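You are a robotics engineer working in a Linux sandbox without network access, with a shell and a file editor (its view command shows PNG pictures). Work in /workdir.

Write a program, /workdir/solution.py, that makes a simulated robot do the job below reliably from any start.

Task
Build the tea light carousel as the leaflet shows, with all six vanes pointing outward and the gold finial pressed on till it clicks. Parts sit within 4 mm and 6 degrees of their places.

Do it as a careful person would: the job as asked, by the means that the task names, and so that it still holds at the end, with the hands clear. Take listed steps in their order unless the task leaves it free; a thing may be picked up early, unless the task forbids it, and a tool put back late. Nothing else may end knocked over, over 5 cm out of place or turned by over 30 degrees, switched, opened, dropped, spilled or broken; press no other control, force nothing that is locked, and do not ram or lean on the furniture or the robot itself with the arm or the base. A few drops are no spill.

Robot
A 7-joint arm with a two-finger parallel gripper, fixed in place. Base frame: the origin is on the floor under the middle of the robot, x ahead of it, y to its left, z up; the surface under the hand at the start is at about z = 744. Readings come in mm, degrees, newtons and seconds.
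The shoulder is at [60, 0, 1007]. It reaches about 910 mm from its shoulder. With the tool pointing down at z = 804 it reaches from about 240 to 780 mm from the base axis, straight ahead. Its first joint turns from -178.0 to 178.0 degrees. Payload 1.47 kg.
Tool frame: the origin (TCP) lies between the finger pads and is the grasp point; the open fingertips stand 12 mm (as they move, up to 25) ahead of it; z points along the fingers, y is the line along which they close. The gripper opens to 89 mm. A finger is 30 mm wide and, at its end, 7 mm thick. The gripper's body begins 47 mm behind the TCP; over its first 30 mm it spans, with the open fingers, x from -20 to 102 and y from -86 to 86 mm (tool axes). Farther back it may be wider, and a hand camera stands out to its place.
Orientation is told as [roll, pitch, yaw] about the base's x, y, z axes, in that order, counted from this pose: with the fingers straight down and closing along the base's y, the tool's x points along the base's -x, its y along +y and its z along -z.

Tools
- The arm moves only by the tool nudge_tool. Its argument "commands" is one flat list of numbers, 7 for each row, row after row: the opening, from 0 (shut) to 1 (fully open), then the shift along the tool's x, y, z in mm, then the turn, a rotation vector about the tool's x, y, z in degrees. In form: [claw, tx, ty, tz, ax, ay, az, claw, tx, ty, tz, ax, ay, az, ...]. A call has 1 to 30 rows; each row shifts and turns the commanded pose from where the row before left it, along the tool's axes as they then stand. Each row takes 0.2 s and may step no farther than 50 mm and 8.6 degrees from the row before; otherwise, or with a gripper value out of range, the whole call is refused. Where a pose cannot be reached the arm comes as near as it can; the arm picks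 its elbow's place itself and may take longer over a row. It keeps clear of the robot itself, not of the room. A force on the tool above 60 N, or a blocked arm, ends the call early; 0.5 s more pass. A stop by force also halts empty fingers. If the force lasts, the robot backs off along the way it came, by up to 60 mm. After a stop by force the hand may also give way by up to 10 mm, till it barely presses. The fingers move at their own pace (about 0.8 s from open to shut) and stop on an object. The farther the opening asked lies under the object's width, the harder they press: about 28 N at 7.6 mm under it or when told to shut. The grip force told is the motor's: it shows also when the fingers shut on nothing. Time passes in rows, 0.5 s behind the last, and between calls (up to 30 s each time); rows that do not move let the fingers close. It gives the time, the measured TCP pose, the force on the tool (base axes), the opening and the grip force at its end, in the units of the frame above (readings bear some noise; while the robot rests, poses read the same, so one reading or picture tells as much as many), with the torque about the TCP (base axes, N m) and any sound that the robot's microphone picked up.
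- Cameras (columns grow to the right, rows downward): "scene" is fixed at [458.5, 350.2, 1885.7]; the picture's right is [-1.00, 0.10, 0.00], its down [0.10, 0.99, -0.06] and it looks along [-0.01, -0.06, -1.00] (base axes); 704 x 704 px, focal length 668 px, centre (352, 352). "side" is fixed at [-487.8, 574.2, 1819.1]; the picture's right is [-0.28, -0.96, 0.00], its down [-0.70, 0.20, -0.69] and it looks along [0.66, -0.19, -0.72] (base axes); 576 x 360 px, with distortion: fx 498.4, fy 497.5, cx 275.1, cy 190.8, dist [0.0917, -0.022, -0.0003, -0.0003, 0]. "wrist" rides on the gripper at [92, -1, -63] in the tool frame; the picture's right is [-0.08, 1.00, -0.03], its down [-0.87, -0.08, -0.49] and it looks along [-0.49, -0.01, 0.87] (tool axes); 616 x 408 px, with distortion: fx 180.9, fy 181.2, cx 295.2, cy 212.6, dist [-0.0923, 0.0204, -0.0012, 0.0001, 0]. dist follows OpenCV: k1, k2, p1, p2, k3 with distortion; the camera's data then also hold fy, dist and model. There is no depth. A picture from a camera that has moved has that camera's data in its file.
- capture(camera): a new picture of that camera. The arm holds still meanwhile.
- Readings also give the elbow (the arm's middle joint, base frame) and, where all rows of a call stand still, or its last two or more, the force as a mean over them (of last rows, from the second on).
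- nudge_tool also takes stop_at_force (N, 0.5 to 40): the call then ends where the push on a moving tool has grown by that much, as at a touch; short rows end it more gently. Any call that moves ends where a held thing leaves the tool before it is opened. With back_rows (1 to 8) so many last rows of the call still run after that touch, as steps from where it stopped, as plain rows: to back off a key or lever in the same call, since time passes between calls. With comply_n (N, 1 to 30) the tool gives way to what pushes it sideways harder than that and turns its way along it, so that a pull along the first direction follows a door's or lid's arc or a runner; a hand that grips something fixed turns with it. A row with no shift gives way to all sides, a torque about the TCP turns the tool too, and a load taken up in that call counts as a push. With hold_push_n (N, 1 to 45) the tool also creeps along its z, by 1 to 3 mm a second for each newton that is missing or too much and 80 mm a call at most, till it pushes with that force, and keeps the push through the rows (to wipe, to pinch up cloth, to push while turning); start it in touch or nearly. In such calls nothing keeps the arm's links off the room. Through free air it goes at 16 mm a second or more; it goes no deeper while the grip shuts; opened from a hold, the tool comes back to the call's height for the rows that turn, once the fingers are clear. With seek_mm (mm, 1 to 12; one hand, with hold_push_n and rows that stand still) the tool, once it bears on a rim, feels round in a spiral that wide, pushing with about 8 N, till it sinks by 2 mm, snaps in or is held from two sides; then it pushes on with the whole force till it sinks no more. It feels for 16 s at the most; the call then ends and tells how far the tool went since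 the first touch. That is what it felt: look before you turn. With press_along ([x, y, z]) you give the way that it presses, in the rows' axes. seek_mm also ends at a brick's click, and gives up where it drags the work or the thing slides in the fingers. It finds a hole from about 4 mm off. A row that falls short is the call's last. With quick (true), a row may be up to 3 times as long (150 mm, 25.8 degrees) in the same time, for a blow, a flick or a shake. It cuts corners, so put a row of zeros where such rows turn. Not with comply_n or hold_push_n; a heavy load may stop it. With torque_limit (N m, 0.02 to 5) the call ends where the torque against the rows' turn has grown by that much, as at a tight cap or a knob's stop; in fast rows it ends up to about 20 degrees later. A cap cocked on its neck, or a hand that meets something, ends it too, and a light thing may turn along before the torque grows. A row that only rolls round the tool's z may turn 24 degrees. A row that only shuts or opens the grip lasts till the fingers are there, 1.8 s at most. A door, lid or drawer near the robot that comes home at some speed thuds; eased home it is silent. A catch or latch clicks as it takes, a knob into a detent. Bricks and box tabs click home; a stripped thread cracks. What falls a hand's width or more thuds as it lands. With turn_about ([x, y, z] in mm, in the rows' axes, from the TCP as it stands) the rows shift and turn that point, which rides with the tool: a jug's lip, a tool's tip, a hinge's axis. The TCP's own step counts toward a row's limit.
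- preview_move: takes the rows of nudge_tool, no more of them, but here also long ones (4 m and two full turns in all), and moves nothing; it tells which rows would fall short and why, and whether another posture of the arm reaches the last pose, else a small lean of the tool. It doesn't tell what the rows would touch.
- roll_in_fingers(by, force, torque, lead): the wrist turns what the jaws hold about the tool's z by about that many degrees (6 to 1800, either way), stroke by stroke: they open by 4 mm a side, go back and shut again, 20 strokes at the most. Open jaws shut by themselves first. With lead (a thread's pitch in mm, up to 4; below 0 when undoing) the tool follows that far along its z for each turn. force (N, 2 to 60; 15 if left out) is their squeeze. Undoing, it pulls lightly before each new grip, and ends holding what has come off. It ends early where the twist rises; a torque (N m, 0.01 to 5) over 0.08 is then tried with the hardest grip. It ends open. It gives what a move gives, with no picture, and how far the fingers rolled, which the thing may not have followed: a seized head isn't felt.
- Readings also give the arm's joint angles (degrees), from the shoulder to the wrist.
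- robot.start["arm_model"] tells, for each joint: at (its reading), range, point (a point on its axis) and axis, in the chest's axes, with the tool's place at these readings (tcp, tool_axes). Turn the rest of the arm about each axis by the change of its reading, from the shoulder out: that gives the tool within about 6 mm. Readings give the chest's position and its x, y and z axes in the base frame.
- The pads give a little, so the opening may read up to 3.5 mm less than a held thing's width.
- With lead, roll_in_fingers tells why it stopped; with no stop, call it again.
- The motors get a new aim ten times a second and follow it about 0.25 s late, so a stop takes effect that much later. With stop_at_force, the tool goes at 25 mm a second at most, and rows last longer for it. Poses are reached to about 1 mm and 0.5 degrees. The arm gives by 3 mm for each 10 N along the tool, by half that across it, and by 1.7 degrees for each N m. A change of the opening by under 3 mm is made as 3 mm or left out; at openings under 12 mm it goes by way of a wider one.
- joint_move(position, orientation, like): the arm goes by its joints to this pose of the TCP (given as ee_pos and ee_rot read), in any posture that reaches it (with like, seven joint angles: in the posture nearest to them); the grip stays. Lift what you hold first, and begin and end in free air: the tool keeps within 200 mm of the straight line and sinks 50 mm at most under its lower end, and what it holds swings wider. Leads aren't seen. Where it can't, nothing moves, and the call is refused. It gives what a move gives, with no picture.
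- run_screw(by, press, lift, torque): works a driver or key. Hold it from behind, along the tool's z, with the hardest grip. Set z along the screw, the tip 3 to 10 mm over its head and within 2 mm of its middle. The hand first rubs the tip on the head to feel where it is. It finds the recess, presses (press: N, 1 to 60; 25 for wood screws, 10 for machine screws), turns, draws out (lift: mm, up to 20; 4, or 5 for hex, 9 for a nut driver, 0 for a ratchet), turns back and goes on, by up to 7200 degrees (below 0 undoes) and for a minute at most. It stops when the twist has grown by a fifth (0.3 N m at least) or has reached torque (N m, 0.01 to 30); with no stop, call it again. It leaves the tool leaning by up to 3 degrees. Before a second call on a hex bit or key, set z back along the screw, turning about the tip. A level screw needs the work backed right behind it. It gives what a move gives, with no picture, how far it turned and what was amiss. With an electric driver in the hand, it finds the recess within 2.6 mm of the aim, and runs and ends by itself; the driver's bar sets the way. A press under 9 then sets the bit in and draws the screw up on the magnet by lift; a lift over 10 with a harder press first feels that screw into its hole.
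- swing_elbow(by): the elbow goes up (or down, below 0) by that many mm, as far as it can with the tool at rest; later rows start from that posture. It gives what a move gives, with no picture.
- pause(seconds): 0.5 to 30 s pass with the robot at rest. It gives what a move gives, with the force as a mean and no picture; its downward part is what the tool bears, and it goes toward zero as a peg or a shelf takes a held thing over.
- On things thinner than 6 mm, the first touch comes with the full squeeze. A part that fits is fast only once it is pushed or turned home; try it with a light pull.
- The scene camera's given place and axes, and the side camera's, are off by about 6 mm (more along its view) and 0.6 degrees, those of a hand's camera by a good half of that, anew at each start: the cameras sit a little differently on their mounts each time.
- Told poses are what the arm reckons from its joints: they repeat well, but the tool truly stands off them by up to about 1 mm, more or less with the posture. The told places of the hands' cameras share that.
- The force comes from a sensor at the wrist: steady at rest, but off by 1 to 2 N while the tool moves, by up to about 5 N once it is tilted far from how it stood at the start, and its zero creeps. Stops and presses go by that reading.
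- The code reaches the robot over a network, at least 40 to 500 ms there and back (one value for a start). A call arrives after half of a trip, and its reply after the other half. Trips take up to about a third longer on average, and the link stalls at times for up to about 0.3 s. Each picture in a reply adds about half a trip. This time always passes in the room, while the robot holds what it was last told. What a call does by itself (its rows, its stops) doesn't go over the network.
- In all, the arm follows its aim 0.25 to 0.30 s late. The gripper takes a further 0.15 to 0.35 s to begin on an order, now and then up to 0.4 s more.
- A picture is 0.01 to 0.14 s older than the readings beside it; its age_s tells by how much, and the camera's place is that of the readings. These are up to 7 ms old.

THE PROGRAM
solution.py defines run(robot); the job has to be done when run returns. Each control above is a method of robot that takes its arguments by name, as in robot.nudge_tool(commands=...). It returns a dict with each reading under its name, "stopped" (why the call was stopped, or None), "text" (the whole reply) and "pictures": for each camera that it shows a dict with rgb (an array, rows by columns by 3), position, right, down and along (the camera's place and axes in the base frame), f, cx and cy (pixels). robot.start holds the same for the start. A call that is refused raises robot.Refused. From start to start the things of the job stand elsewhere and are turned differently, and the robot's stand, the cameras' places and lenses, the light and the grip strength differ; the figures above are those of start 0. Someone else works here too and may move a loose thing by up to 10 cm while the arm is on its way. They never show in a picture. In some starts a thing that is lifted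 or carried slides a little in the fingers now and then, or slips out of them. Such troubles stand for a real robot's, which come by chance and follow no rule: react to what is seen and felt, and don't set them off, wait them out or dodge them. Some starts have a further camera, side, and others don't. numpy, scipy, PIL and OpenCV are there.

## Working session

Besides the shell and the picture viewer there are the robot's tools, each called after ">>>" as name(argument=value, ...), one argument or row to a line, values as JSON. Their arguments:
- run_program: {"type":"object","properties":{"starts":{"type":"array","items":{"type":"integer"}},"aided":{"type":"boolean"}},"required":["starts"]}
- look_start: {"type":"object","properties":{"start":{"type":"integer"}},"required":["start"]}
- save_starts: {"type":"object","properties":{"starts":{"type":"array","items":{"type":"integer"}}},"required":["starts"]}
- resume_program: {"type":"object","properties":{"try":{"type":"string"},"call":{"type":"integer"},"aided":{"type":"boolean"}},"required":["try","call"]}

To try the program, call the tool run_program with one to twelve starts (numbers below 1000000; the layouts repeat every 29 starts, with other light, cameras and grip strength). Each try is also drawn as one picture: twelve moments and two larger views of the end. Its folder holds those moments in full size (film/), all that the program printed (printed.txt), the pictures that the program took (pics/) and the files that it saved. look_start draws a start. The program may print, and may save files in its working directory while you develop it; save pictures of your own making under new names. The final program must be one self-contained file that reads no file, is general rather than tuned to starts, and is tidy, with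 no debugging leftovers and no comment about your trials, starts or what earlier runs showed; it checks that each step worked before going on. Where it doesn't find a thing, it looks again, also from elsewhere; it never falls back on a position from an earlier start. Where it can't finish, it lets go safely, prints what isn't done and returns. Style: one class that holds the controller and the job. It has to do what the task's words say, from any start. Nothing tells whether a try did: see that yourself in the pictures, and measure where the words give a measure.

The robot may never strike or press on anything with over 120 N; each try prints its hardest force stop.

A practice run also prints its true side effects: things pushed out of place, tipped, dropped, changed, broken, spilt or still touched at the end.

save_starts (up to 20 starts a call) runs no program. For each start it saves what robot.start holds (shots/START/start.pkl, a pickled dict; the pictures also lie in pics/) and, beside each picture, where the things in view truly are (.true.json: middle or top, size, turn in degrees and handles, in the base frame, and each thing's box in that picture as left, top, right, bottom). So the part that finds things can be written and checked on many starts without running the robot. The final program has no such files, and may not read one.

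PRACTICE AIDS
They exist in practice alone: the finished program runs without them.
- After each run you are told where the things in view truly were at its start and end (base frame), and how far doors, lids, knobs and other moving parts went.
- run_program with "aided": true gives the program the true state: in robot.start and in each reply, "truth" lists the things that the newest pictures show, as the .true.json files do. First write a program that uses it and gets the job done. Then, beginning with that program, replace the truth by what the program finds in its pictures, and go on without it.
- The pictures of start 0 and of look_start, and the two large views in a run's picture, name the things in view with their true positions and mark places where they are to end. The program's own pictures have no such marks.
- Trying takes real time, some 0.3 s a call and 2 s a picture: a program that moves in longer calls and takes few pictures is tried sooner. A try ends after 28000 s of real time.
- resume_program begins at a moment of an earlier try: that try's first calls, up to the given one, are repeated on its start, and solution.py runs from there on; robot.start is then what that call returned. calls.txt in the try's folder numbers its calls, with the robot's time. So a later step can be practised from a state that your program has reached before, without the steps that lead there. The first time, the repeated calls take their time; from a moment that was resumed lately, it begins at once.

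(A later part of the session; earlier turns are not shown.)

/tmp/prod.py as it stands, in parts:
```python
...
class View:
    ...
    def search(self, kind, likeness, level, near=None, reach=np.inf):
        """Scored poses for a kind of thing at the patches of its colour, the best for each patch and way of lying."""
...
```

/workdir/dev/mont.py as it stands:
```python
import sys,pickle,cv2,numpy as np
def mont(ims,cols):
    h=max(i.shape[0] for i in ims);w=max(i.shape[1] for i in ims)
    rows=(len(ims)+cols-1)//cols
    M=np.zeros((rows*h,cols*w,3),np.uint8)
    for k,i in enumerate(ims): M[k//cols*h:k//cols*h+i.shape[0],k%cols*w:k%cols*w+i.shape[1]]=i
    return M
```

```bash
cd /workdir/dev && cat view.py dbg.py mk.py ed.py
```

```text
def sample(image, pixels):
    """Bilinear values of an image at pixels of any array shape."""
    flat = np.asarray(pixels, np.float32).reshape(-1, 2)
    padded = np.zeros((-(-max(len(flat), 1) // 1024) * 1024, 2), np.float32)
    padded[:len(flat)] = flat
    values = cv2.remap(image, padded.reshape(-1, 1024, 2), None, cv2.INTER_LINEAR, borderMode=cv2.BORDER_REPLICATE)
    return values.reshape(len(padded), -1)[:len(flat)].reshape(np.shape(pixels)[:-1] + image.shape[2:])


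def crop(image, corner, size):
    """A window of an image, with zeros beyond its border."""
    shift = np.array([[1, 0, -corner[0]], [0, 1, -corner[1]]], float)
    return cv2.warpAffine(image, shift, (int(size[0]), int(size[1])), flags=cv2.INTER_NEAREST)


def grown(mask, by):
    return cv2.dilate(mask.astype(np.uint8), cv2.getStructuringElement(cv2.MORPH_ELLIPSE, (2 * by + 1,) * 2)) > 0


class View:
    """One picture with its camera; the columns of R are right, down and along."""

    def __init__(self, picture):
        self.rgb = np.asarray(picture["rgb"], np.float32)
        self.size = np.array(self.rgb.shape[1::-1])
        self.at = np.array(picture["position"], float)
        self.R = Rotation.from_matrix(np.stack([picture[k] for k in ("right", "down", "along")], 1)).as_matrix()
        self.f = np.array([picture["f"], picture.get("fy", picture["f"])], float)
        self.centre = np.array([picture["cx"], picture["cy"]], float) - 0.5
        self.dist = np.array(picture.get("dist", np.zeros(5)), float)
        radii = np.linspace(0, 3, 301)
        bent = radii * (1 + radii**2 * (self.dist[0] + radii**2 * (self.dist[1] + radii**2 * self.dist[4])))
        sound = np.cumprod((np.gradient(bent, radii) > 0.3) & (bent < 0.9 * self.size.max() / self.f[0])) > 0
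        self.widest = radii[sound][-1]
        self.robot = []

    def moved(self, pose):
        other = copy.copy(self)
        other.at, other.R = pose.p, pose.R
        return other

    @property
    def pose(self):
        return Pose(self.at, self.R)

    def behind(self, blockers):
        """The same picture with more that stands in the way."""
        other = copy.copy(self)
        other.robot = [*self.robot, *blockers]
        return other

    def within(self, frame):
        """The same picture with everything told in another frame."""
        other = self.moved(frame.inv() @ self.pose)
        other.robot = [(shape, frame.inv() @ pose) for shape, pose in self.robot]
        return other

    def project(self, points):
        c = (points - self.at) @ self.R
        depth = np.maximum(c[..., 2], np.hypot(c[..., 0], c[..., 1]) / 6 + 1e-6)
        x, y = c[..., 0] / depth, c[..., 1] / depth
        k1, k2, p1, p2, k3 = self.dist
        r2 = np.minimum(x * x + y * y, self.widest**2)
        k = 1 + r2 * (k1 + r2 * (k2 + r2 * k3))
        bent = np.stack([x * k + 2 * p1 * x * y + p2 * (r2 + 2 * x * x),
                         y * k + p1 * (r2 + 2 * y * y) + 2 * p2 * x * y], -1)
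        return bent * self.f + self.centre

    def rays(self, pixels):
        bent = ((np.asarray(pixels, float) - self.centre) / self.f).reshape(-1, 1, 2)
        xy = cv2.undistortPointsIter(bent, np.eye(3), self.dist, None, None, (cv2.TERM_CRITERIA_COUNT, 20, 0))[:, 0]
        return unit(np.c_[xy, np.ones(len(xy))] @ self.R.T)

    def on_level(self, pixels, z):
        """Where the pixels' rays come down to a height; far away for those that do not."""
        rays = self.rays(pixels)
        return self.at + rays * (abs(self.at[2] - z) / np.maximum(-rays[:, 2:], 1e-3))

    def shows(self, points, border=4):
        pixels = self.project(points)
        ahead = (points - self.at) @ self.R[:, 2] > 8
        return ahead & ((pixels >= border) & (pixels < self.size - 1 - border)).all(-1)

    def pixels_per_mm(self, point):
        return self.f[0] / max((point - self.at) @ self.R[:, 2], 40)

    @cached_property
    def paints(self):
        """For each colour class, how likely each pixel is of it."""
        logs = np.log(cv2.GaussianBlur(self.rgb, (0, 0), 0.7) + 4)
        tones = np.dstack([logs[..., 0] - logs[..., 1], logs[..., 2] - logs[..., 1], logs[..., 1]])
        some = tones[::3, ::3].reshape(-1, 3)
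        green = some[(some[:, 0] + 0.35 * some[:, 1] < -0.11) & (some[:, 1] > -0.55) & (some[:, 2] > 3.4)]
        tones -= np.median(green, 0) if len(green) > 200 else np.array([-0.18, -0.25, 4.45], np.float32)
        odds = {}
        for name, mean, spread in PAINTS:
            away = (((tones - np.float32(mean)) / np.float32(spread)) ** 2).sum(2)
            odds[name] = odds.get(name, 0) + (1 + away / 12) ** -7.5 / np.float32(np.prod(spread))
        odds["white"] += 1e3 * (self.rgb.min(2) > 232)
        total = sum(odds.values()) + 1e-12
        paints = {name: odd / total for name, odd in odds.items()}
        near_gold = np.minimum(1, 4 * cv2.GaussianBlur(paints["gold"], (0, 0), 2.5))
        paints["gold"], paints["wood"] = paints["gold"] + paints["wood"] * near_gold, paints["wood"] + 0.7 * paints["gold"]
        return paints

    def painted(self, paint):
        """The picture with nothing in it but one colour's patches."""
        other = copy.copy(self)
        other.rgb = np.dstack([200 * (self.paints[paint] > 0.3)] * 3).astype(np.float32)
        other.rgb = cv2.GaussianBlur(cv2.morphologyEx(other.rgb, cv2.MORPH_CLOSE, np.ones((9, 9))), (0, 0), 1)
        return other

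    def table_mask(self):
        felt = cv2.morphologyEx((self.paints["table"] > 0.5).astype(np.uint8), cv2.MORPH_OPEN, np.ones((9, 9)))
        _, labels, stats, _ = cv2.connectedComponentsWithStats(felt)
        areas, mask = stats[1:, cv2.CC_STAT_AREA], np.zeros_like(felt)
        if len(areas):
            large = np.isin(labels, 1 + np.flatnonzero(areas > 0.1 * areas.max()))
            cv2.fillConvexPoly(mask, cv2.convexHull(cv2.findNonZero(large.astype(np.uint8))), 1)
        return mask > 0

    def balls_mask(self, centres, radii):
        mask = np.zeros(self.size[::-1], np.uint8)
        for centre, radius in zip(centres, radii):
            cv2.circle(mask, self.project(centre).astype(int).tolist(), int(radius * self.pixels_per_mm(centre)), 1, -1)
        return mask > 0

    def outline(self, bodies, pose, pad=0):
        """The mask of convex bodies, given by their points, and the pixel of its corner."""
        hulls = [np.clip(self.project(pose(points)), -200, self.size + 200) for points in bodies]
        corner = np.floor(np.vstack(hulls).min(0)).astype(int) - pad
        size = np.ceil(np.vstack(hulls).max(0)).astype(int) + pad + 1 - corner
        fine = np.zeros(3 * size[::-1], np.uint8)
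        for hull in hulls:
            cv2.fillConvexPoly(fine, cv2.convexHull(np.round(3 * (hull - corner) + 1).astype(np.int32)), 1)
        return fine[1::3, 1::3] > 0, corner

    def covered_by(self, solids, pose, grow):
        if not solids:
            return np.zeros(self.size[::-1], bool)
        mask, corner = self.outline([np.vstack([s.corners, s.edges[::5, 0]]) for s in solids], pose, grow)
        return crop(grown(mask, grow).astype(np.uint8), -corner, self.size) > 0

    def gripper_mask(self, grow):
        shape, pose = self.robot[0]
        return self.covered_by(shape.solids, pose, grow)

    def lacks(self, thing, hidden, least):
        """Whether a thing's place shows, and less than the least share of it has the thing's colour."""
        mask, corner = self.outline(thing.kind.face, thing.pose)
        shown = mask & (crop((~hidden).astype(np.uint8), corner, mask.shape[::-1]) > 0)
        paint = crop(self.paints[thing.kind.paint], corner, mask.shape[::-1])
        return shown.sum() > 0.5 * mask.sum() and paint[shown].mean() < least

    def slide(self, kind, pose, likeness, reach):
        """Slides a thing on its level to where its colour fills its outline best; gives the score too."""
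        middle = pose(np.vstack(kind.face).mean(0))
        zoom = self.pixels_per_mm(middle)
        rim, reach = int(np.clip(4 * zoom, 2, 6)), int(np.ceil(reach * zoom))
        mask, corner = self.outline(kind.face, pose, rim)
        ring = grown(mask, rim) & ~mask
        kernel = (mask / max(mask.sum(), 1) - 0.7 * ring / max(ring.sum(), 1)).astype(np.float32)
        window = crop(likeness, corner - reach, np.array(mask.shape[::-1]) + 2 * reach)
        _, score, _, best = cv2.minMaxLoc(cv2.matchTemplate(window, kernel, cv2.TM_CCORR))
        pixel = self.project(middle)
        before, after = self.on_level([pixel, pixel + best - reach], middle[2])
        return score, pose.shifted((after - before) * [1, 1, 0])

    def match_edges(self, points, tangents, reach):
        """For model edge points: the picture's nearest edge as an offset along a normal, a weight, a polarity."""
        pixels = self.project(points)
        along = unit(self.project(points + 0.2 * tangents) - pixels)
        across = along[:, ::-1] * [1, -1]
        span = np.ceil(2 * reach + 1.5)
        steps = np.arange(-span, span + 0.1, 0.5)
        grid = (pixels[:, None, None] + steps[:, None, None] * across[:, None, None]
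                + np.array([-1.0, 0, 1])[:, None] * along[:, None, None])
        colours = sample(self.rgb, grid).mean(2)
        change = colours[:, 2:] - colours[:, :-2]
        grey = change.mean(2)
        slope = np.sqrt(grey**2 + 2 * ((change - grey[..., None]) ** 2).sum(2))
        steps, before, here, after = steps[2:-2], slope[:, :-2], slope[:, 1:-1], slope[:, 2:]
        merit = np.where((here >= before) & (here > after), here / (here + 15), 0) * np.exp(-0.5 * (steps / reach) ** 2)
        peak = np.arange(len(points)), merit.argmax(1)
        a, b, c = before[peak], here[peak], after[peak]
        offset = steps[peak[1]] + 0.25 * np.clip((c - a) / np.maximum(2 * b - a - c, 1e-6), -1, 1)
        weight = np.clip((b - 3) / 9, 0, 1) * (merit[peak] > 0)
        pairs = cKDTree(pixels).query_pairs(4.0, output_type="ndarray")
        i, j = pairs.T
        apart = np.abs(((pixels[i] - pixels[j]) * across[i]).sum(1))
        alone = np.ones(len(points))
        alone[pairs[(np.abs((along[i] * along[j]).sum(1)) > 0.9) & (apart > 0.8) & (apart < 2.8)]] = 0.3
        return offset, across, weight, alone, grey[:, 1:-1][peak] / np.maximum(b, 1e-6)

    def edge_motion(self, points, across, pivot):
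        """Pixels that edge points move along their normals for a twist of their body."""
        pixels = self.project(points)
        pull = np.stack([((self.project(points + 0.01 * e) - pixels) * across).sum(1) / 0.01 for e in np.eye(3)], 1)
        return np.hstack([pull, np.radians(np.cross(points - pivot, pull))])

    def best_turn(self, kind, pose, blockers, shape=None):
        """The turn of a round thing about its axis at which its holes, pegs, rings or, in its shape, riders show."""
        shape, period, scores = shape or kind.shape, 360 if shape else kind.period, []
        angles = np.arange(-period / 2, period / 2, 2.5)
        for turned in (pose @ Pose(R=rz(angle)) for angle in angles):
            index = shape.seen_edges(turned, self, [*self.robot, *blockers], shape.paints != kind.paint)
            if len(index) < 12:
                scores.append(0)
                continue
            offset, _, weight, _, _ = self.match_edges(turned(shape.edges[index, 0]), shape.edges[index, 1] @ turned.R.T, 1.5)
            scores.append((weight * np.exp(-((offset / 1.5) ** 2))).sum() / (len(index) + 10))
        return pose @ Pose(R=rz(angles[np.argmax(scores - np.abs(angles) / 5000)]))

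    def search(self, kind, likeness, level, near=None, reach=np.inf):
        """Scored poses for a kind of thing at the patches of its colour, the best for each patch and way of lying."""
        count, labels, stats, middles = cv2.connectedComponentsWithStats((likeness > 0.5).astype(np.uint8))
        found = []
        for stat, middle in zip(stats[1:], middles[1:]):
            for rest in kind.rests if stat[cv2.CC_STAT_AREA] >= 12 else ():
                centre = rest(max(kind.face, key=lambda points: np.ptp(points, axis=0).sum()).mean(0))
                spot = self.on_level([middle], level + centre[2])[0]
                if np.linalg.norm(spot - self.at) > 2500 or near is not None and np.linalg.norm((spot - near)[:2]) > reach:
                    continue

                def lying(yaw):
                    return Pose(spot, rz(yaw)) @ rest.shifted(-centre)

                if not 0.3 < stat[cv2.CC_STAT_AREA] / max(self.outline(kind.face, lying(0))[0].sum(), 1) < 5:
                    continue
                yaws = kind.yaws(rest, spot)
                tries = [self.slide(kind, lying(yaw), likeness, 4 + 0.4 * kind.shape.radius) for yaw in yaws]
                pose = best(tries)[1]
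                pivot = pose(kind.shape.middle)
                turns = [Pose(pivot, rz(a)) @ pose.shifted(-pivot) for a in ([0] if len(yaws) == 1 else range(-6, 7, 2))]
                found.append(best(self.slide(kind, p, likeness, 8) for p in turns))
        return found


def fit(views, shape, pose, spread, blockers=(), prior=None, reaches=(3, 2, 1.5, 1, 1)):
    """Lays a shape's edges on those in the pictures.

    spread is how far each twist may stray from the prior, or a matrix whose columns are such twists.
    The support is the share of the edges that the pictures bear out; supports tells it for each."""
    prior, stiffness = prior or pose, 25 * np.eye(7)
    spread = np.diag(spread) if np.ndim(spread) == 1 else spread
    stiffness[:6, :6] = np.linalg.inv(spread @ spread.T)
    for step, reach in enumerate(reaches):
        if step % 2 == 0:
            seen = [shape.seen_edges(pose, view, [*view.robot, *blockers]) for view in views]
        information = stiffness.copy()
        pull = -stiffness @ np.r_[pose.p - prior.p, turn_of(pose.R @ prior.R.T), 0]
        borne, expected = np.zeros(len(views)), np.full(len(views), 5.0)
        for number, (view, index) in enumerate(zip(views, seen)):
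            if len(index) < 12:
                continue
            points = pose(shape.edges[index, 0])
            offset, across, weight, alone, polarity = view.match_edges(points, shape.edges[index, 1] @ pose.R.T, reach)
            borne[number] = (alone * weight * np.exp(-((offset / 0.8) ** 2))).sum()
            expected[number] += alone.sum()
            weight = alone * weight / (1 + (offset / (0.6 * reach)) ** 2) ** 2
            weight *= 4 * min(1, 80 / max(weight.sum(), 1))
            J = np.c_[view.edge_motion(points, across, pose.p), polarity]
            information += J.T @ (J * weight[:, None])
            pull += J.T @ (weight * offset)
        pose = pose.twisted(np.linalg.solve(information, pull)[:6])
    return Fit(pose, borne.sum() / expected.sum(), borne / expected, np.linalg.inv(information)[:6, :6])
import pickle, time, os, traceback
np.set_printoptions(suppress=True, precision=2, linewidth=200)
UPTO = None; TRIES = 6; SKIP = ()
def P(p): return None if p is None else (p.p, p.R)
def U(p): return None if p is None else Pose(*p)
class Counting:
    def __init__(s, r): s.r, s.n, s.start, s.Refused = r, 0, r.start, r.Refused
    def __getattr__(s, name):
        def f(**k):
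            try: d = getattr(s.r, name)(**k)
            except s.Refused as e: print('  REFUSED', s.n, name, str(e)[:200]); raise
            s.n += 1
            if name == 'joint_move' and np.abs(np.array(k['position']) - d['ee_pos']).max() > 3: print('  JM', s.n, np.array(k['position']), np.array(k['orientation']), np.array(k['like']), d['text'][:400].replace('\n', ' | '))
            if name == 'capture': s.pic = d['pictures'][k['camera']]
            else:
                snd = [l for l in d['text'].split('\n') if 'sound' in l or 'heard' in l or 'click' in l]
                if d['stopped'] or snd: print('  !', s.n, (d['stopped'] or '').replace('the force on the tool changed by as much as was asked', 'touch').split('; the commanded')[0], snd, d['ft_force'])
            return d
        return f
class Dbg(Carousel):
    log = []
    def report(s, *a): print(s.robot.n, '%.0fs' % s.reply['time'], *[round(float(x), 3 if abs(x - 0.96) < 0.05 else 2) if isinstance(x, float) else x for x in a])
    def state(s):
        T = s.things
        return dict(scale=s.scale, level=s.level, table=s.table, mounts={k: P(v) for k, v in s.mounts.items()}, camera=P(s.camera), aim=P(s.aim), opening=s.opening,
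            things=[(t.name, P(t.pose), t.seen_close, T.index(t.bearer) if t.bearer else None, t.slot) for t in T], in_hand=P(s.in_hand), held=T.index(s.held) if s.held else None,
            grasp=s.grasp and (P(s.grasp[0]), *s.grasp[1:]), tool=P(s.tool), width=s.width, joints=s.joints)
    def restore(s, d):
        s.scale, s.level, s.table, s.opening = d['scale'], d['level'], d['table'], d['opening']
        s.mounts = {k: U(v) for k, v in d['mounts'].items()}; s.camera, s.aim, s.in_hand = U(d['camera']), U(d['aim']), U(d['in_hand'])
        s.kinds = make_kinds(s.scale); s.things = [Thing(s.kinds[n], U(p)) for n, p, *_ in d['things']]
        for t, (_, _, c, b, sl) in zip(s.things, d['things']):
            t.seen_close, t.slot = c, sl
            if b is not None: t.bearer = s.things[b]; t.bearer.riders.append(t)
        s.held = None if d['held'] is None else s.things[d['held']]
        s.grasp = d['grasp'] and Grasp(U(d['grasp'][0]), *d['grasp'][1:])
        s.tool, s.width, s.joints = U(d['tool']), d['width'], d['joints']
    pending = None
    def flush(s):
        if s.pending:
            s.pending['after'] = s.state()
            with open('log.pkl', 'ab') as f: pickle.dump(s.pending, f)
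        s.pending = None
    def look(s, camera='wrist'):
        s.flush(); v = super().look(camera)
        s.pending = dict(n=s.robot.n, cam=camera, pic={k: x for k, x in s.robot.pic.items() if k != 'rgb'}, before=s.state(), by=traceback.extract_stack()[-2].name)
        return v
    def follow(s, path, **o):
        s.flush(); return super().follow(path, **o)
    def feel(s, *l, **o):
        r = super().feel(*l, **o); s.report('  feel', r, 'off', s.tool.p - l[-1][0].p, 'F', s.reply['ft_force']); return r
    def set_fingers(s, o):
        super().set_fingers(o); s.report('  fingers', float(o), s.width, s.reply['grip_force'], 'F', s.reply['ft_force'])
    def travel(s, goal):
        super().travel(goal); q = s.arm.solve(goal.p, goal.R)[0][0]
        if np.abs(s.joints - q)[3:].max() > 25: s.report('  travel', s.joints.round(), 'planned', q.round())
    def free_slots(s, name): return [] if name in SKIP else super().free_slots(name)
    def recognise(s, t, v, **k):
        p = t.pose; r = super().recognise(t, v, **k)
        if not k or not r: s.report('  recognise', t.name, k, r, float(s.score), t.pose.p.round(), t.pose.p - p.p, float(t.pose.R[2, 2]))
        return r
    def look_at_hold(s):
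        p, h = s.in_hand, s.hold; s.gain = ()
        try: return super().look_at_hold()
        finally:
            r = bool(h) and s.hold is not h
            if r or apart(p, s.in_hand)[0] > 0.5 or apart(p, s.in_hand)[1] > 1 or s.gain and s.gain[1] < 0.45: s.report('  inhand', r, s.in_hand.p - p.p, turn_of(s.in_hand.R @ p.R.T), *s.gain)
    def measure_bearer(s, b, *a, **k):
        p = b.pose
        try: return super().measure_bearer(b, *a, **k)
        finally: s.report('  bearer', b.pose.p - p.p, turn_of(b.pose.R @ p.R.T), 'tilt', b.pose.R[:2, 2] * 57.3, s.gain)
    def plan_picking(s, t, *a, **k):
        t0 = time.process_time(); c, g = super().plan_picking(t, *a, **k)
        R = g and (t.pose @ g.pose).R
        s.report('  plan', *a, float(c), *(('az %.0f' % azimuth_of(R[:, 0]), 'z', R[:, 2], 'gc %.1f' % g.cost) if g else ()), 'cpu %.1f' % (time.process_time() - t0)); return c, g
    def calibrate(s):
        super().calibrate(); s.report('calibrated', s.scale, s.level, s.the('base').pose.p, azimuth_of(s.the('base').pose.R[:, 0]), *[np.r_[m.p, turn_of(m.R)] for m in s.mounts.values()])
    def sight_base(s, *a):
        r = super().sight_base(*a); s.report('  sight', r.support, r.pose.p, turn_of(r.pose.R)); return r
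    def build_in(s, name):
        s.report('=====', name)
        if name == UPTO: raise SystemExit
        return super().build_in(name)
    def drag_clear(s, t): s.report('DRAG', t.pose.p); return super().drag_clear(t)
    def put_down(s): s.report('PUTDOWN'); return super().put_down()
    def count_as_built(s, t):
        r = super().count_as_built(t); by = traceback.extract_stack()[-2].name
        if r != (by == 'check_seat'): s.report('ADOPT', by, r)
        return r
    def survey(s, *a):
        super().survey(*a); s.report('survey', {k.name: k.count - len(s.all(k.name)) for k in s.kinds.values() if k.count != len(s.all(k.name))})
def run(robot):
    pickle.dump(dict(robot.start), open('start.pkl', 'wb')); j = Dbg(Counting(robot)); t0 = time.time()
    try: j.run()
    except (Exception, SystemExit): traceback.print_exc(limit=-3, file=__import__('sys').stdout)
    j.flush(); print('END', j.next_step() and j.next_step()[0], 'cpu', round(time.process_time()), 'real', round(time.time() - t0)); print(' \n' * 1500)
import sys
def rd(f): return open(f'/workdir/dev/{f}.py').read().rstrip('\n')+'\n'
def prod(): return '\n\n'.join(rd(f) for f in ['head','geom','shapes','kin','view','job1'])+rd('job2')+rd('job3')
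if __name__=='__main__':
    extra='' if sys.argv[1:]==['final'] else '\n\n'+rd('dbg')+'\n'+'\n'.join(sys.argv[1:])+'\n'
    open('/workdir/solution.py','w').write(prod()+extra)
def rep(f,a,b,n=1):
    p=f'/workdir/dev/{f}.py';s=open(p).read()
    assert a in s,(f,a[:60]);open(p,'w').write(s.replace(a,b) if n==0 else s.replace(a,b,n))
def meth(f,name,new):
    """replace a def (method or function) by new text"""
    import re
    p=f'/workdir/dev/{f}.py';s=open(p).read()
    m=re.search(r'^( *)def '+name+r'\(',s,re.M);assert m,name
    e=re.search(r'\n\n+(?= {0,%d}\S)'%len(m.group(1)),s[m.start():])
    end=m.start()+e.start() if e else len(s.rstrip('\n'))
    open(p,'w').write(s[:m.start()]+new.strip('\n')+s[end:])
```

```bash
cd /workdir/dev && cat q w p ends x tl.py t5.py
```

```text
#!/usr/bin/env python3
# short digest of runs: q [run numbers]
import sys,glob,re
ds=sorted(glob.glob('/workdir/runs/%s*'%(sys.argv[1] if sys.argv[1:] else sorted(glob.glob('/workdir/runs/*'))[-1].split('/')[-1][:3])))
for d in ds:
    print('##',d.split('/')[-1]);part=''
    for l in open(d+'/printed.txt'):
        l=re.sub(r' +',' ',l.rstrip());l=re.sub(r'^(\d+) \d+s',r'\1',l);w=l.split()
        if not w: continue
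        nums=[float(x) for x in re.findall(r'-?\d+\.?\d*',l)];k=w[1] if len(w)>1 and w[0].isdigit() else w[0]
        if k=='=====': part=w[2][:4];continue
        if k=='!' and 'touch []' in l: continue
        if k=='sight' and nums[1]>0.55 or k=='fingers' and 'F' in l or k=='survey' and '{}' in l: continue
        if k=='plan' and w[2]=='True': continue
        if k=='recognise' and 'True' in l and nums[1]>0.6 and abs(nums[5])+abs(nums[6])<8: continue
        if k=='feel' and ('True' in l or abs(nums[3])<3.5): continue
        if k=='inhand' and 'False' in l and max(map(abs,nums[1:7]))<2 and (len(nums)<8 or nums[-1]>0.4): continue
        if k=='inhand' and max(map(abs,nums[1:4]))<0.8 and max(map(abs,nums[4:7]))<3.5 and (len(nums)<8 or nums[-1]>0.35): continue
        if k=='REFUSED' and 'no way' in l or k=='feel' and part=='fini' and nums[3]<9: continue
        if k=='calibrated': l=l[:45]
        if k=='bearer' and max(map(abs,nums[1:7]))<2.5 and max(nums[9:])>0.5: continue
        if k=='seat' and nums[1]>0.5 and max(map(abs,nums[2:5]))<1.8 and max(map(abs,nums[5:8]))<3.3: continue
        print(part,l[:170])
#!/usr/bin/env python3
# w run start from to : prints between call numbers
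import sys,re,glob
r,s,a,b=sys.argv[1:5];n=0
for l in open(glob.glob(f'/workdir/runs/{int(r):03d}_start{s}')[0]+'/printed.txt'):
    m=re.match(r'(?:  ! )?(\d+) ',l);n=int(m.group(1)) if m else n
    if int(a)<=n<=int(b) and l.strip() and 'touch []' not in l: print(re.sub(r'^(\d+) \d+s',r'\1',re.sub(' +',' ',l.strip()))[:160])
#!/bin/bash
d=$(ls -d /workdir/runs/${1:-*}* | tail -1); echo $d; grep -v '^ *$' $d/printed.txt
#!/usr/bin/env python3
# montage of the last film frame round the carousel
import sys,glob,cv2,numpy as np
sys.path.insert(0,'/workdir/dev')
from mont import mont
ims=[]
for d in sorted(glob.glob('/workdir/runs/%03d_*'%int(sys.argv[1]))):
    im=cv2.imread(sorted(glob.glob(d+'/film/*.png'))[-1]);f=im.astype(float)+1
    m=((f[...,2]/f[...,1]>1.7)&(f[...,0]/f[...,1]>0.7)&(f[...,2]>70)).astype(np.uint8)
    m=cv2.morphologyEx(m,cv2.MORPH_CLOSE,np.ones((25,25)));n,l,s,c=cv2.connectedComponentsWithStats(m)
    k=1+np.argmax(s[1:,4]*(s[1:,2:4].max(1)<220)/(100+np.linalg.norm(c[1:]-352,axis=1)));x,y=c[k]
    z=2.0;im=cv2.warpAffine(im,np.array([[z,0,190-z*x],[0,z,200-z*y]]),(380,380),flags=cv2.INTER_CUBIC)
    cv2.putText(im,d.split('_')[-1],(3,14),0,0.5,(0,255,255));ims.append(im)
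cv2.imwrite('/workdir/v/a.png',mont(ims,min(4,len(ims))))
#!/bin/bash
cd /workdir; export OMP_NUM_THREADS=1
python3 -c "exec(open('/workdir/dev/tl.py').read())
$1"
import sys,pickle,json
sys.path.insert(0,'/workdir/dev')
from mont import mont
import mk
open('/tmp/prod.py','w').write(mk.prod());exec(compile(mk.prod(),'/tmp/prod.py','exec'))
np.set_printoptions(suppress=True,precision=2,linewidth=200)
def rect(v,o,a,b,ra,rb,k=4,grid=10,gain=1):
    A,Bb=np.meshgrid(np.arange(ra[0],ra[1],1/k),np.arange(rb[1],rb[0],-1/k))
    px=v.project(o+A[...,None]*a+Bb[...,None]*b).astype(np.float32)
    im=cv2.remap(v.rgb,px[...,0],px[...,1],cv2.INTER_CUBIC)
    im=(255*(np.clip(im,0,255)/255)**gain).astype(np.uint8)[:,:,::-1].copy()
    for x in range(int(np.ceil(ra[0]/grid))*grid,ra[1],grid):
        for y in range(int(np.ceil(rb[0]/grid))*grid,rb[1],grid):
            cv2.circle(im,(int((x-ra[0])*k),int((rb[1]-y)*k)),1,(255,255,0) if x and y else (255,0,255),-1)
    st=grid*int(np.ceil(35/(grid*k)))
    for x in range(int(np.ceil(ra[0]/st))*st,ra[1],st): cv2.putText(im,str(x),(int((x-ra[0])*k)-8,im.shape[0]-3),0,0.35,(0,255,255))
    for y in range(int(np.ceil(rb[0]/st))*st,rb[1],st): cv2.putText(im,str(y),(0,int((rb[1]-y)*k)+4),0,0.35,(0,255,255))
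    return im
def V(d): return View(list(d['pictures'].values())[0])
import glob
exec(open('/workdir/dev/dbg.py').read())
class Run:
    def __init__(s,n):
        s.d=sorted(glob.glob('/workdir/runs/%03d_start%s'%(n if isinstance(n,tuple) else (n,'*'))))[-1];s.L={}
        with open(s.d+'/log.pkl','rb') as f:
            try:
                while 1: e=pickle.load(f);s.L[e['n']]=e
            except EOFError: pass
        s.start=pickle.load(open(s.d+'/start.pkl','rb'));s.n=0
        s.files=[f for f in sorted(glob.glob(s.d+'/pics/*.png'),key=lambda f:int(f.split('/')[-1].split('_')[0]))][-len(s.L):]
    def at(s,n,when='before',cls=None):
        e=s.L[n];j=(cls or Dbg)(s);j.restore(e[when]);s.n=n
        f=f"{s.d}/pics/{n:03d}_{e['cam']}.png"
        if not os.path.exists(f) or np.abs(np.array(json.load(open(f[:-3]+'json'))['position'])-e['pic']['position']).max()>0.11: f=s.files[list(s.L).index(n)]
        v=View(dict(e['pic'],rgb=cv2.imread(f)[:,:,::-1]));told=v.pose
        v=v.moved(v.pose@U(e['before']['mounts'][e['cam']]));v.told=told;v.robot=[(gripper_shape(round(j.width)),j.tool)]
        return j,v
def overlay(v,items,c,half,size=460,gain=0.8):
    k=size/(2*half);c=np.array(c,float);M=np.array([[k,0,size/2-k*c[0]],[0,k,size/2-k*c[1]]])
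    im=cv2.warpAffine(v.rgb,M,(size,size),flags=cv2.INTER_CUBIC);im=(255*(np.clip(im,0,255)/255)**gain).astype(np.uint8)[:,:,::-1].copy()
    for i,(sh,p) in enumerate(items):
        for q in (v.project(p(sh.edges[sh.seen_edges(p,v,items[:i]+items[i+1:]),0]))@M[:,:2].T+M[:,2]).round().astype(int):
            if (q>=0).all() and (q<size-1).all(): im[q[1],q[0]:q[0]+2]=(255,255,0)
    return im
def show(r,ns,size=400,cols=4,when='after',what=None,mm=None):
    R=Run(r);ims=[]
    for n in ns:
        j,v=R.at(n,when);items=[(t.kind.shape,j.tool@j.in_hand if t is j.held else t.pose) for t in j.things]+v.robot
        T=[t for t in j.things if t.name==what] if what else j.things
        if R.L[n]['cam']=='scene' and not what: c,half=v.size/2,v.size[0]/2
        else:
            pt=(j.tool@j.in_hand).p if j.held and not what else min(T,key=lambda t:np.linalg.norm(t.middle-j.tool([0,0,50]))).middle
            c,half=v.project(pt),min((mm or 55)*v.pixels_per_mm(pt),300)
        im=overlay(v,items,c,half,size);cv2.putText(im,str(n),(3,14),0,0.5,(0,255,255));ims.append(im)
    cv2.imwrite('/workdir/v/a.png',mont(ims,min(cols,len(ims))))
COL=dict(table=(40,70,40),green=(0,255,0),red=(0,0,255),wood=(255,128,0),brown=(128,0,128),gold=(0,255,255),white=(255,255,255),grey=(90,90,90))
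def lab(v): return np.array(list(COL.values()),np.uint8)[np.dstack([v.paints[k] for k in COL]).argmax(2)]
def built(j,upto,tt=0,hb=0,skip=None):
    base=j.the('base');out=azimuth_of(base.pose.p-j.arm.shoulder)
    for name in STEPS:
        for slot in j.free_slots(name):
            if name==upto and (skip is None or slot==skip): continue
            p=j.seat_pose(name,slot)
            if name in('turntable','hub'): p=Pose(p.p,rz(out+(tt if name=='turntable' else hb)))
            t=Thing(j.kinds[name],p);t.bearer,t.slot=j.the(STEPS[name].bearer),slot;j.things.append(t)
        if name==upto: break
def many(specs,size=400,cols=4):
    """specs: (run,start,n,what,mm[,when])"""
    ims=[]
    for r,st,n,what,mm,*w in specs:
        show((r,st),[n],size,what=what,mm=mm,when=w[0] if w else 'after');ims.append(cv2.imread('/workdir/v/a.png'))
    cv2.imwrite('/workdir/v/a.png',mont(ims,min(cols,len(ims))))
def why(j,t,G=None):
    G=G or j.grasps_of_vanes
    P_=[t.pose@g.pose for g in G];P2=[above(p,65) for p in P_]
    q,a=j.arm.solve([p.p for p in P_],[p.R for p in P_]);q2,a2=j.arm.solve([p.p for p in P2],[p.R for p in P2])
    rows={}
    for g,p,qq,aa,bb in zip(G,P_,q,a,a2):
        if p.R[2,2]>-0.2: continue
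        y=g.pose.R[:,1];roll=round(wrap(np.degrees(np.arctan2(y[2],y[1])),180))
        gp=j.gaps(p,qq,g.opening,t)
        rows.setdefault(roll,[]).append((np.isfinite(aa),np.isfinite(bb),round(gp[0],1),round(gp[1:].min(),1)))
    for r,v in rows.items():
        v=np.array(v,float);print(r,len(v),'ik',int(v[:,0].sum()),int((v[:,0]*v[:,1]).sum()),'table ok',int((v[:,2]>1).sum()),v[:,2].max(),'things ok',int((v[:,3]>1).sum()),'all',int(((v[:,2]>1)*(v[:,3]>1)*v[:,0]*v[:,1]).sum()))
class Dry(Dbg):
    def travel(s,g): print('   travel',g.p,'z',g.R[:,2]);s.aim=s.tool=g
    def feel(s,*a,**k): return True
    def let_go(s,o,r): print('   let go',o);s.held=None
def chain(j,t):
    for _ in range(4):
        print('vane',t.pose.p-j.level*UP,Rotation.from_matrix(t.pose.R).as_euler('xyz',degrees=True))
        c,g=j.plan_picking(t,True)
        if g: return
        c,g=j.plan_picking(t,False)
        if not g: return
        y=g.pose.R[:,1];print('   roll',round(wrap(np.degrees(np.arctan2(y[2],y[1])),180)),g.pose.R[:,2])
        j.held,j.grasp,j.in_hand=t,g,g.pose.inv();j.put_down()
def tab(j):
    v=View(j.robot.start['pictures']['scene']);rim=cv2.convexHull(cv2.findNonZero(v.table_mask().astype(np.uint8)))[:,0]
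    j.table=v.on_level(rim,j.level)[:,:2].astype(np.float32)
```

```bash
cd /workdir && ls runs | tail -20; dev/w 21 9 0 175 | grep -v sight | head -90
```

```text
013_start1
013_start3
015_start2
015_start3
015_start5
015_start6
016_start2
017_start1
018_start1
019_start1
020_start2
020_start4
020_start5
020_start6
021_start10
021_start11
021_start12
021_start7
021_start8
021_start9
4 survey {}
23 calibrated 0.932 730.95 [ 531.49 -116.38 730.95] 29.68 [ 2.08 5.44 -3.7 0.27 0.31 0.32] [ -4.24 -10.63 -0.59 0. 0.15 0.46]
24 survey {}
24 ===== tea light
24 plan True 2.02 az -90 z [-0. -0. -1.] gc 0.0 cpu 1.5
29 recognise tea light {} True 0.9 [ 349. -167. 731.] [-1.59 0.65 -0.01] 1.0
29 plan True 2.02 az -91 z [-0. 0. -1.] gc 0.0 cpu 1.3
32 feel True off [ 0.11 -0.12 0.2 ] F [0.0, 0.1, 0.0]
33 fingers 30.83 33.2 7.4 F [-0.1, 0.1, 0.1]
34 inhand False [-0.3 0.88 -0.31] [-0.18 -0.42 0. ]
41 inhand False [ 0.07 -0.08 -0.06] [ 0.11 -0.12 -0. ] [0.02 0.07] 0.45
41 bearer [-0.34 0.57 -0.98] [-0. 0.03 0.08] tilt [0.03 0. ] [0.5 0.6]
43 bearer [ 0.08 -0.02 -0.14] [0.02 0.01 0. ] tilt [ 0.04 -0.01] [0.5 0.6 0.55]
44 feel False off [ 0.22 -0. 2.73] F [-0.1, 0.1, 0.9]
45 fingers 40.33 40.0 0.0 F [-0.1, 0.2, -0.1]
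50 seat 0.56 [-0.58 0.51 -0.18] [3.95 5.18 0.14]
50 ADOPT check_seat False
50 ===== tea light
50 plan True 4.0 az 30 z [ 0.18 0.09 -0.98] gc 0.4 cpu 2.1
55 recognise tea light {} True 0.63 [600. -77. 748.] [ 0.68 0.36 -0. ] 0.994
55 plan True 3.96 az 28 z [ 0.06 0.02 -1. ] gc 0.2 cpu 1.9
58 recognise tea light {} True 0.65 [600. -76. 748.] [-0. 0.39 -0. ] 0.994
58 plan True 3.91 az -33 z [-0.09 -0.06 -0.99] gc 0.0 cpu 2.1
62 feel True off [0.05 0.23 0.17] F [0.1, 0.1, -0.2]
63 fingers 30.83 31.2 1.0 F [-0.1, 1.1, 4.1]
64 fingers 47.33 47.2 0.1 F [-0.1, 0.2, -0.3]
tea light (4 to go): the fingers missed the tea light.
65 feel True off [ 0.09 -0.13 -0.06] F [-0.3, 0.1, -0.4]
69 survey {}
69 ===== tea light
69 plan True 3.95 az -137 z [ 0.14 0.15 -0.98] gc 0.2 cpu 1.7
76 recognise tea light {} True 0.71 [601. -75. 748.] [1.22 1.22 0. ] 0.994
76 plan True 3.15 az -65 z [-0.15 0.07 -0.99] gc 0.0 cpu 1.6
78 recognise tea light {} True 0.66 [601. -75. 748.] [ 0.08 -0.23 0.02] 0.994
78 plan True 2.92 az -55 z [-0.16 0.04 -0.99] gc 0.0 cpu 1.8
83 feel True off [ 0.02 -0.69 -0.07] F [-0.1, 0.3, -0.1]
84 fingers 30.83 32.1 2.5 F [-0.8, 0.2, 2.1]
85 fingers 47.33 47.6 0.0 F [-0.3, 0.3, -0.1]
tea light (4 to go): the fingers missed the tea light.
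86 feel True off [-0.23 0.01 0.21] F [-0.2, 0.0, -0.3]
90 survey {}
90 ===== tea light
90 plan True 3.49 az -114 z [ 0.01 0.06 -1. ] gc 0.0 cpu 1.9
97 recognise tea light {} True 0.69 [602. -77. 748.] [ 1.49 -0.51 -1.14] 0.987
97 plan True 3.1 az -64 z [-0.08 -0. -1. ] gc 0.0 cpu 2.0
99 recognise tea light {} True 0.71 [602. -77. 748.] [-0.13 -0.13 0.01] 0.987
99 plan True 3.46 az -81 z [-0.04 0.01 -1. ] gc 0.0 cpu 2.3
104 feel True off [ 0.34 0.31 -0.16] F [-0.1, 0.5, -0.1]
105 fingers 30.83 33.6 5.7 F [-0.7, 0.2, -0.1]
106 inhand False [-0.15 -0.18 -0.21] [-1.05 -0.63 0.2 ]
111 inhand True [-1.25 0.78 -0.63] [-1.66 -4.18 0.07] [0.06 0.33] 0.56
113 inhand False [-0. 0.32 -0.01] [-1.52 -0.09 0.16] [-0. 0.01] 0.55
113 bearer [ 0.59 -0.53 -0. ] [ 0.01 0.02 -0.7 ] tilt [ 0.06 -0.03] [0.56 0.6 ]
115 bearer [-0.15 0.14 -0.04] [0.01 0. 0.08] tilt [ 0.06 -0.04] [0.54 0.54 0.59]
116 feel False off [-0.2 0. 4.13] F [-0.7, 0.2, 0.5]
117 fingers 40.33 40.0 0.1 F [-0.4, 0.3, -0.1]
122 seat 0.76 [-0.37 0.77 0.22] [-0.8 6.37 0.11]
122 ADOPT check_seat False
122 ===== tea light
122 plan True 3.77 az -90 z [-0.02 0.06 -1. ] gc 0.0 cpu 2.3
127 recognise tea light {} True 0.71 [601. -78. 748.] [ 0.64 -0.34 0. ] 0.994
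127 plan True 3.73 az -88 z [-0.02 0.2 -0.98] gc 0.2 cpu 1.9
130 recognise tea light {} True 0.75 [601. -78. 748.] [0.06 0.16 0. ] 0.994
130 plan True 3.86 az -100 z [ 0.02 0.06 -1. ] gc 0.0 cpu 2.1
135 feel True off [-0.2 -0.5 -0.47] F [-0.3, 0.3, 0.0]
136 fingers 30.83 34.0 7.3 F [-0.3, 0.4, 0.1]
143 inhand True [-0.14 0.42 0.01] [ 0.74 -1.96 -0.11] [-0.32 0.18] 0.48
145 bearer [-0.28 -1.13 0.22] [-0.05 0.04 -0.03] tilt [0.09 0.01] [0.6 0.46]
147 bearer [-0.02 0.03 -0. ] [-0.01 0.01 0.01] tilt [0.1 0.03] [0.6 0.47 0.56]
148 feel False off [ 0.67 -0.27 2.9 ] F [-0.1, 0.1, 0.3]
149 fingers 40.33 40.0 0.0 F [-0.2, 0.2, -0.2]
154 seat 0.69 [-1.06 -0.39 0.98] [-2.06 5.35 -0.07]
154 ===== tea light
154 plan True 2.29 az 45 z [-0. -0. -1.] gc 0.0 cpu 0.8
161 recognise tea light {} True 0.75 [ 326. -385. 731.] [-1.25 -0.75 -0. ] 1.0
161 plan True 2.23 az 43 z [-0. -0. -1.] gc 0.0 cpu 0.8
164 feel True off [-0.17 0.26 -0.23] F [-0.5, 0.2, -0.1]
165 fingers 30.83 33.6 6.4 F [-0.3, 0.0, 0.1]
173 bearer [-0.18 0.53 -0.09] [ 0.05 -0.08 0.11] tilt [ 0.02 -0.02] [0.47 0.57]
175 bearer [ 0.03 -0.06 -0.03] [0. 0.01 0.01] tilt [ 0.02 -0.02] [0.47 0.57 0.4 ]
```

```bash
cd /workdir && for s in 7 8 10 11 12; do echo "# $s"; grep -m4 -E "fingers 3[0-9]\.[0-9]+ " runs/021_start$s/printed.txt; done; for s in 2 4 5 6; do echo "# $s"; grep -m4 -E "fingers 3[0-9]\.[0-9]+ " runs/020_start$s/printed.txt; done; grep -h calibrated runs/02[01]*/printed.txt | cut -c1-50
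```

```text
# 7
34 74s   fingers 32.42 36.3 12.7 F [-0.5, -0.1, 0.2]
62 122s   fingers 32.42 36.3 13.2 F [-0.5, 0.1, 0.7]
93 177s   fingers 32.42 36.9 13.3 F [-0.2, -0.3, 0.2]
119 222s   fingers 32.42 36.9 15.2 F [-0.2, -0.3, -0.2]
# 8
34 74s   fingers 33.09 35.9 7.4 F [0.0, 0.2, 0.7]
60 120s   fingers 33.09 36.5 6.9 F [-0.1, 0.0, 0.7]
88 171s   fingers 33.09 35.9 6.5 F [-0.3, 0.1, 0.5]
116 220s   fingers 33.09 36.5 7.1 F [-0.6, 0.0, 0.3]
# 10
34 69s   fingers 31.1 34.6 12.7 F [0.2, -0.1, 0.1]
60 111s   fingers 31.1 34.9 13.3 F [0.0, 0.2, 0.1]
88 154s   fingers 31.1 34.9 12.5 F [0.3, -0.1, 0.2]
116 196s   fingers 31.1 34.6 12.8 F [0.2, 0.3, 0.6]
# 11
48 86s   fingers 32.41 36.8 15.7 F [0.0, 0.0, 0.2]
76 127s   fingers 32.41 36.3 15.2 F [0.0, 0.7, 0.4]
102 169s   fingers 32.41 36.8 14.9 F [0.0, -0.1, 0.4]
128 208s   fingers 32.41 36.8 17.2 F [0.6, 0.1, 0.2]
# 12
30 65s   fingers 32.55 36.7 10.4 F [0.0, 0.1, -0.3]
56 108s   fingers 32.55 36.7 10.4 F [0.4, -0.2, -0.1]
84 159s   fingers 32.55 36.3 8.5 F [0.2, 0.0, -0.3]
112 208s   fingers 32.55 36.3 10.8 F [0.3, 0.0, 0.3]
# 2
29 60s   fingers 31.18 35.5 11.1 F [-0.3, 0.1, 0.3]
54 105s   fingers 31.18 35.5 10.8 F [0.0, -0.1, 0.2]
80 154s   fingers 31.18 35.3 10.1 F [-0.4, 0.1, 0.0]
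108 206s   fingers 31.18 35.5 10.4 F [-0.7, 0.1, 0.3]
# 4
36 62s   fingers 32.97 37.2 9.8 F [0.1, -0.3, 0.2]
59 97s   fingers 32.97 36.8 9.5 F [0.1, -0.3, 0.3]
84 136s   fingers 32.97 37.2 9.0 F [0.1, -0.4, 0.1]
109 175s   fingers 32.97 37.2 10.2 F [0.0, -0.5, -0.1]
# 5
36 74s   fingers 32.89 37.3 13.2 F [0.2, 0.4, 0.4]
61 116s   fingers 32.89 36.3 13.1 F [-0.3, 0.0, 0.1]
84 157s   fingers 32.89 37.3 13.3 F [-0.3, 0.2, 0.1]
107 198s   fingers 32.89 37.3 13.1 F [-0.1, 0.0, 0.4]
# 6
32 63s   fingers 30.93 34.3 10.8 F [0.0, 0.0, 0.2]
57 103s   fingers 30.93 35.3 12.6 F [0.1, 0.3, 0.3]
82 146s   fingers 30.93 34.8 10.2 F [0.1, 0.1, 0.4]
107 188s   fingers 30.93 34.8 13.5 F [0.0, -0.3, 0.0]
19 39s calibrated 0.941 745.33 [ 518.11 -103.49  7
23 39s calibrated 0.989 730.36 [594.48 298.42 730.
24 48s calibrated 0.987 737.4 [479.25   0.18 737.4
21 40s calibrated 0.935 741.47 [495.78  78.5  741.
22 45s calibrated 0.939 740.07 [446.77 351.1  740.
25 46s calibrated 0.974 734.2 [ 469.08 -152.56  73
20 42s calibrated 0.977 741.1 [497.83 -88.47 741.1
22 48s calibrated 0.974 745.94 [542.18  69.45 745.
22 49s calibrated 0.992 731.71 [424.28 284.45 731.
23 48s calibrated 0.932 730.95 [ 531.49 -116.38  7
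```

```bash
cd /workdir && python3 - <<'E'
import glob,re
for d in sorted(glob.glob('runs/02[01]*')):
    L=open(d+'/printed.txt').read().split('\n');part=None;out={}
    for i,l in enumerate(L):
        if '=====' in l: part=l.split('=====')[1].strip()
        if 'feel' in l and 'bearer' in ''.join(L[i-2:i]):
            m=re.search(r'feel (\w+) off \[(.*?)\]',l);out.setdefault(part,[]).append(m.group(1)[0]+'%.1f'%(float(m.group(2).split()[2])-2))
    print(d[5:],' | '.join(k[:4]+' '+' '.join(v) for k,v in out.items()))
E
dev/w 21 11 395 445
```

```text
020_start2 tea  F0.5 F1.4 F2.0 F0.5 | spin T-0.9 | turn T-1.3 | tree T-1.1 T-0.9 T-1.1 T-1.0 | hub T-0.4 | fini T-2.5 | vane T-0.2 T0.7 T0.1 T0.1 T0.3 T0.2
020_start4 tea  F0.2 F1.1 F1.2 F0.8 | spin T0.7 | turn F0.0 | tree T-0.7 T-0.6 T-1.3 T-1.1 | hub T0.2 | fini T-2.3 | vane T-0.5 F4.3 T-0.3 T-0.1 T-0.7 T-0.6
020_start5 tea  F0.6 F0.8 F0.7 F0.8 | spin T-0.3 | turn F-0.3 | tree T-1.0 T-0.7 T-0.6 T-1.0 | hub T-0.5 | fini T-1.6 | vane T0.0 T-0.7 F8.3 T-1.0 T-0.5 T-0.2
020_start6 tea  F0.7 F0.8 F2.6 F0.6 | spin F1.1 | turn F0.2 | tree T-0.9 F-0.2 F5.5 T-0.8 | hub T-0.0 | fini T-2.3 | vane T-0.2 T-0.2 T-0.1 T0.6 F-0.0 T-0.5
021_start10 tea  F1.3 F1.1 F0.3 F0.7 | spin T-0.6 | turn T-0.2 | tree T-0.9 T-1.0 T-1.5 T-0.8 | hub T-1.0 | fini T-2.2 | vane T-0.6 T-0.7 T-0.9 T-0.1 T-0.8 T-0.2
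021_start11 tea  F0.4 F0.9 F1.3 F3.4 F0.8 | spin T0.1 | turn T-0.8 | tree T-0.8 T-0.5 T-1.1 T-0.4 | hub T-0.1 | fini T-2.1 | vane T-0.1 T-0.3 F1.1 T-0.9 T0.2
021_start12 tea  F0.6 F1.0 F1.0 F0.8 | spin T-0.0 | turn T-0.3 | tree T-0.7 T-0.7 T-1.1 F5.1 | hub T-0.1 | fini T-2.1 | vane T0.2 T-0.5 F-0.1 T-0.6 T-0.4 T-0.5
021_start7 tea  F1.8 F0.9 F0.8 F3.5 F1.2 | spin F9.3 | turn T-0.2 | tree T0.1 T-0.3 F5.1 F0.2 | hub F0.3 | fini T-2.1 | vane T-0.5 F0.1 F0.7 T0.5 F10.8 T0.3
021_start8 tea  F0.4 F1.0 F1.5 F1.0 | spin T-0.1 | turn F-0.1 | tree T-0.4 T-0.5 F-0.4 F-0.3 | hub F-0.4 | fini T-2.0 | vane T-0.2 T-0.7 T-0.4 T0.0 T-0.7 T-0.6
021_start9 tea  F0.7 F2.1 F0.9 F0.9 F0.9 F0.4 | spin T-0.7 | turn T-0.6 | tree T-0.2 T-0.5 T-0.8 T-0.6 | hub T-0.1 | fini T-2.2 | vane F0.6 T-1.1 T-2.2 T-2.1 T-1.5 T-2.0
395 bearer [-0.29 -0.31 -0.55] [ 0.27 0.12 -0.18] tilt [ 0.06 -0.14] [0.74 0.78]
397 bearer [ 0.02 0.07 -0.07] [ 0.13 -0. 0.1 ] tilt [ 0.06 -0.27] [0.75 0.75 0.74]
398 feel True off [ 0.38 0.21 -0.14] F [-0.6, 0.9, 0.0]
399 fingers 24.38 23.9 0.0 F [-0.6, 0.6, -0.3]
404 bearer [ 0.31 -0.31 0.17] [-0.1 0.19 0.08] tilt [ 0.25 -0.17] [0.76 0.74]
404 seat 0.69 [ 0.57 -0.25 1.53] [-0.07 -0.14 0.24]
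408 feel False off [ 0.43 -0.26 7.5 ] F [0.2, 0.4, 0.4]
! 410 ['heard: snap'] [-0.1, 0.3, 17.6]
411 ===== vane
411 plan True 4.3 az 80 z [ 0.35 -0.37 -0.86] gc 2.5 cpu 1.6
418 recognise vane {} True 1.003 [421. 140. 752.] [ 0.37 0.4 -0.03] 0.86
418 plan True 3.96 az 80 z [ 0.35 -0.36 -0.86] gc 2.5 cpu 1.6
421 feel True off [-0.43 0.14 -0.05] F [0.2, 0.4, -0.8]
422 fingers 0.0 10.8 27.4 F [0.4, 0.2, -0.7]
423 inhand False [-0.47 -0.14 -0.17] [ 0.82 0.03 -0.52]
vane (6 to go): the vane left the fingers.
425 feel True off [-0.25 -0.24 0.47] F [0.0, 0.3, -1.1]
REFUSED 429 joint_move it found no way there; nothing moved
REFUSED 430 joint_move it found no way there; nothing moved
432 travel [-66. -94. 25. 120. 47. 144. -86.] planned [ 60. -42. 0. 131. 0. 91. -0.]
REFUSED 433 joint_move it found no way there; nothing moved
REFUSED 434 joint_move it found no way there; nothing moved
439 survey {}
439 ===== vane
439 plan True 3.59 az 67 z [ 0.39 -0.33 -0.86] gc 1.6 cpu 1.5
! 440 ['heard: thud'] [-0.2, 0.2, -0.9]
```

```bash
cd /workdir && cat runs/0[12]*/printed.txt | grep '^  !' | sed -E 's/^  ! [0-9]+ //; s/\[[-0-9., ]+\]$//' | sed -E 's/[0-9]+(\.[0-9]+)?/N/g' | sort | uniq -c | sort -rn | cut -c1-220; grep -h REFUSED runs/0[12]*/printed.txt | sed -E 's/[0-9]+/N/g' | sort | uniq -c; grep -c REFUSED runs/02*/printed.txt; grep -h "^[a-z].*to go\|^press\|^finding" runs/019*/printed.txt runs/02*/printed.txt | sed -E 's/[0-9]+/N/g' | sort | uniq -c | sort -rn
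```

```text
    180 stopped in row N: touch [] 
     21  ['heard: snap'] 
      7 stopped in row N: the held thing left the tool [] 
      2  ['heard: thud'] 
      1 stopped in row N: the held thing left the tool ['heard: thud'] 
     31   REFUSED N joint_move it found no way there; nothing moved
runs/020_start2/printed.txt:0
runs/020_start4/printed.txt:0
runs/020_start5/printed.txt:3
runs/020_start6/printed.txt:0
runs/021_start10/printed.txt:6
runs/021_start11/printed.txt:4
runs/021_start12/printed.txt:0
runs/021_start7/printed.txt:4
runs/021_start8/printed.txt:5
runs/021_start9/printed.txt:1
      9 vane (N to go): the vane cannot be reached.
      5 vane (N to go): the hub is not where it was.
      4 vane (N to go): the fingers missed the vane.
      3 vane (N to go): the vane left the fingers.
      2 tea light (N to go): the fingers missed the tea light.
      1 vane (N to go): the arm did not get through (out of reach).
      1 turntable (N to go): the fingers missed the turntable.
      1 hub (N to go): the hub left the fingers.
      1 hub (N to go): a hub is not where it was seen.
```

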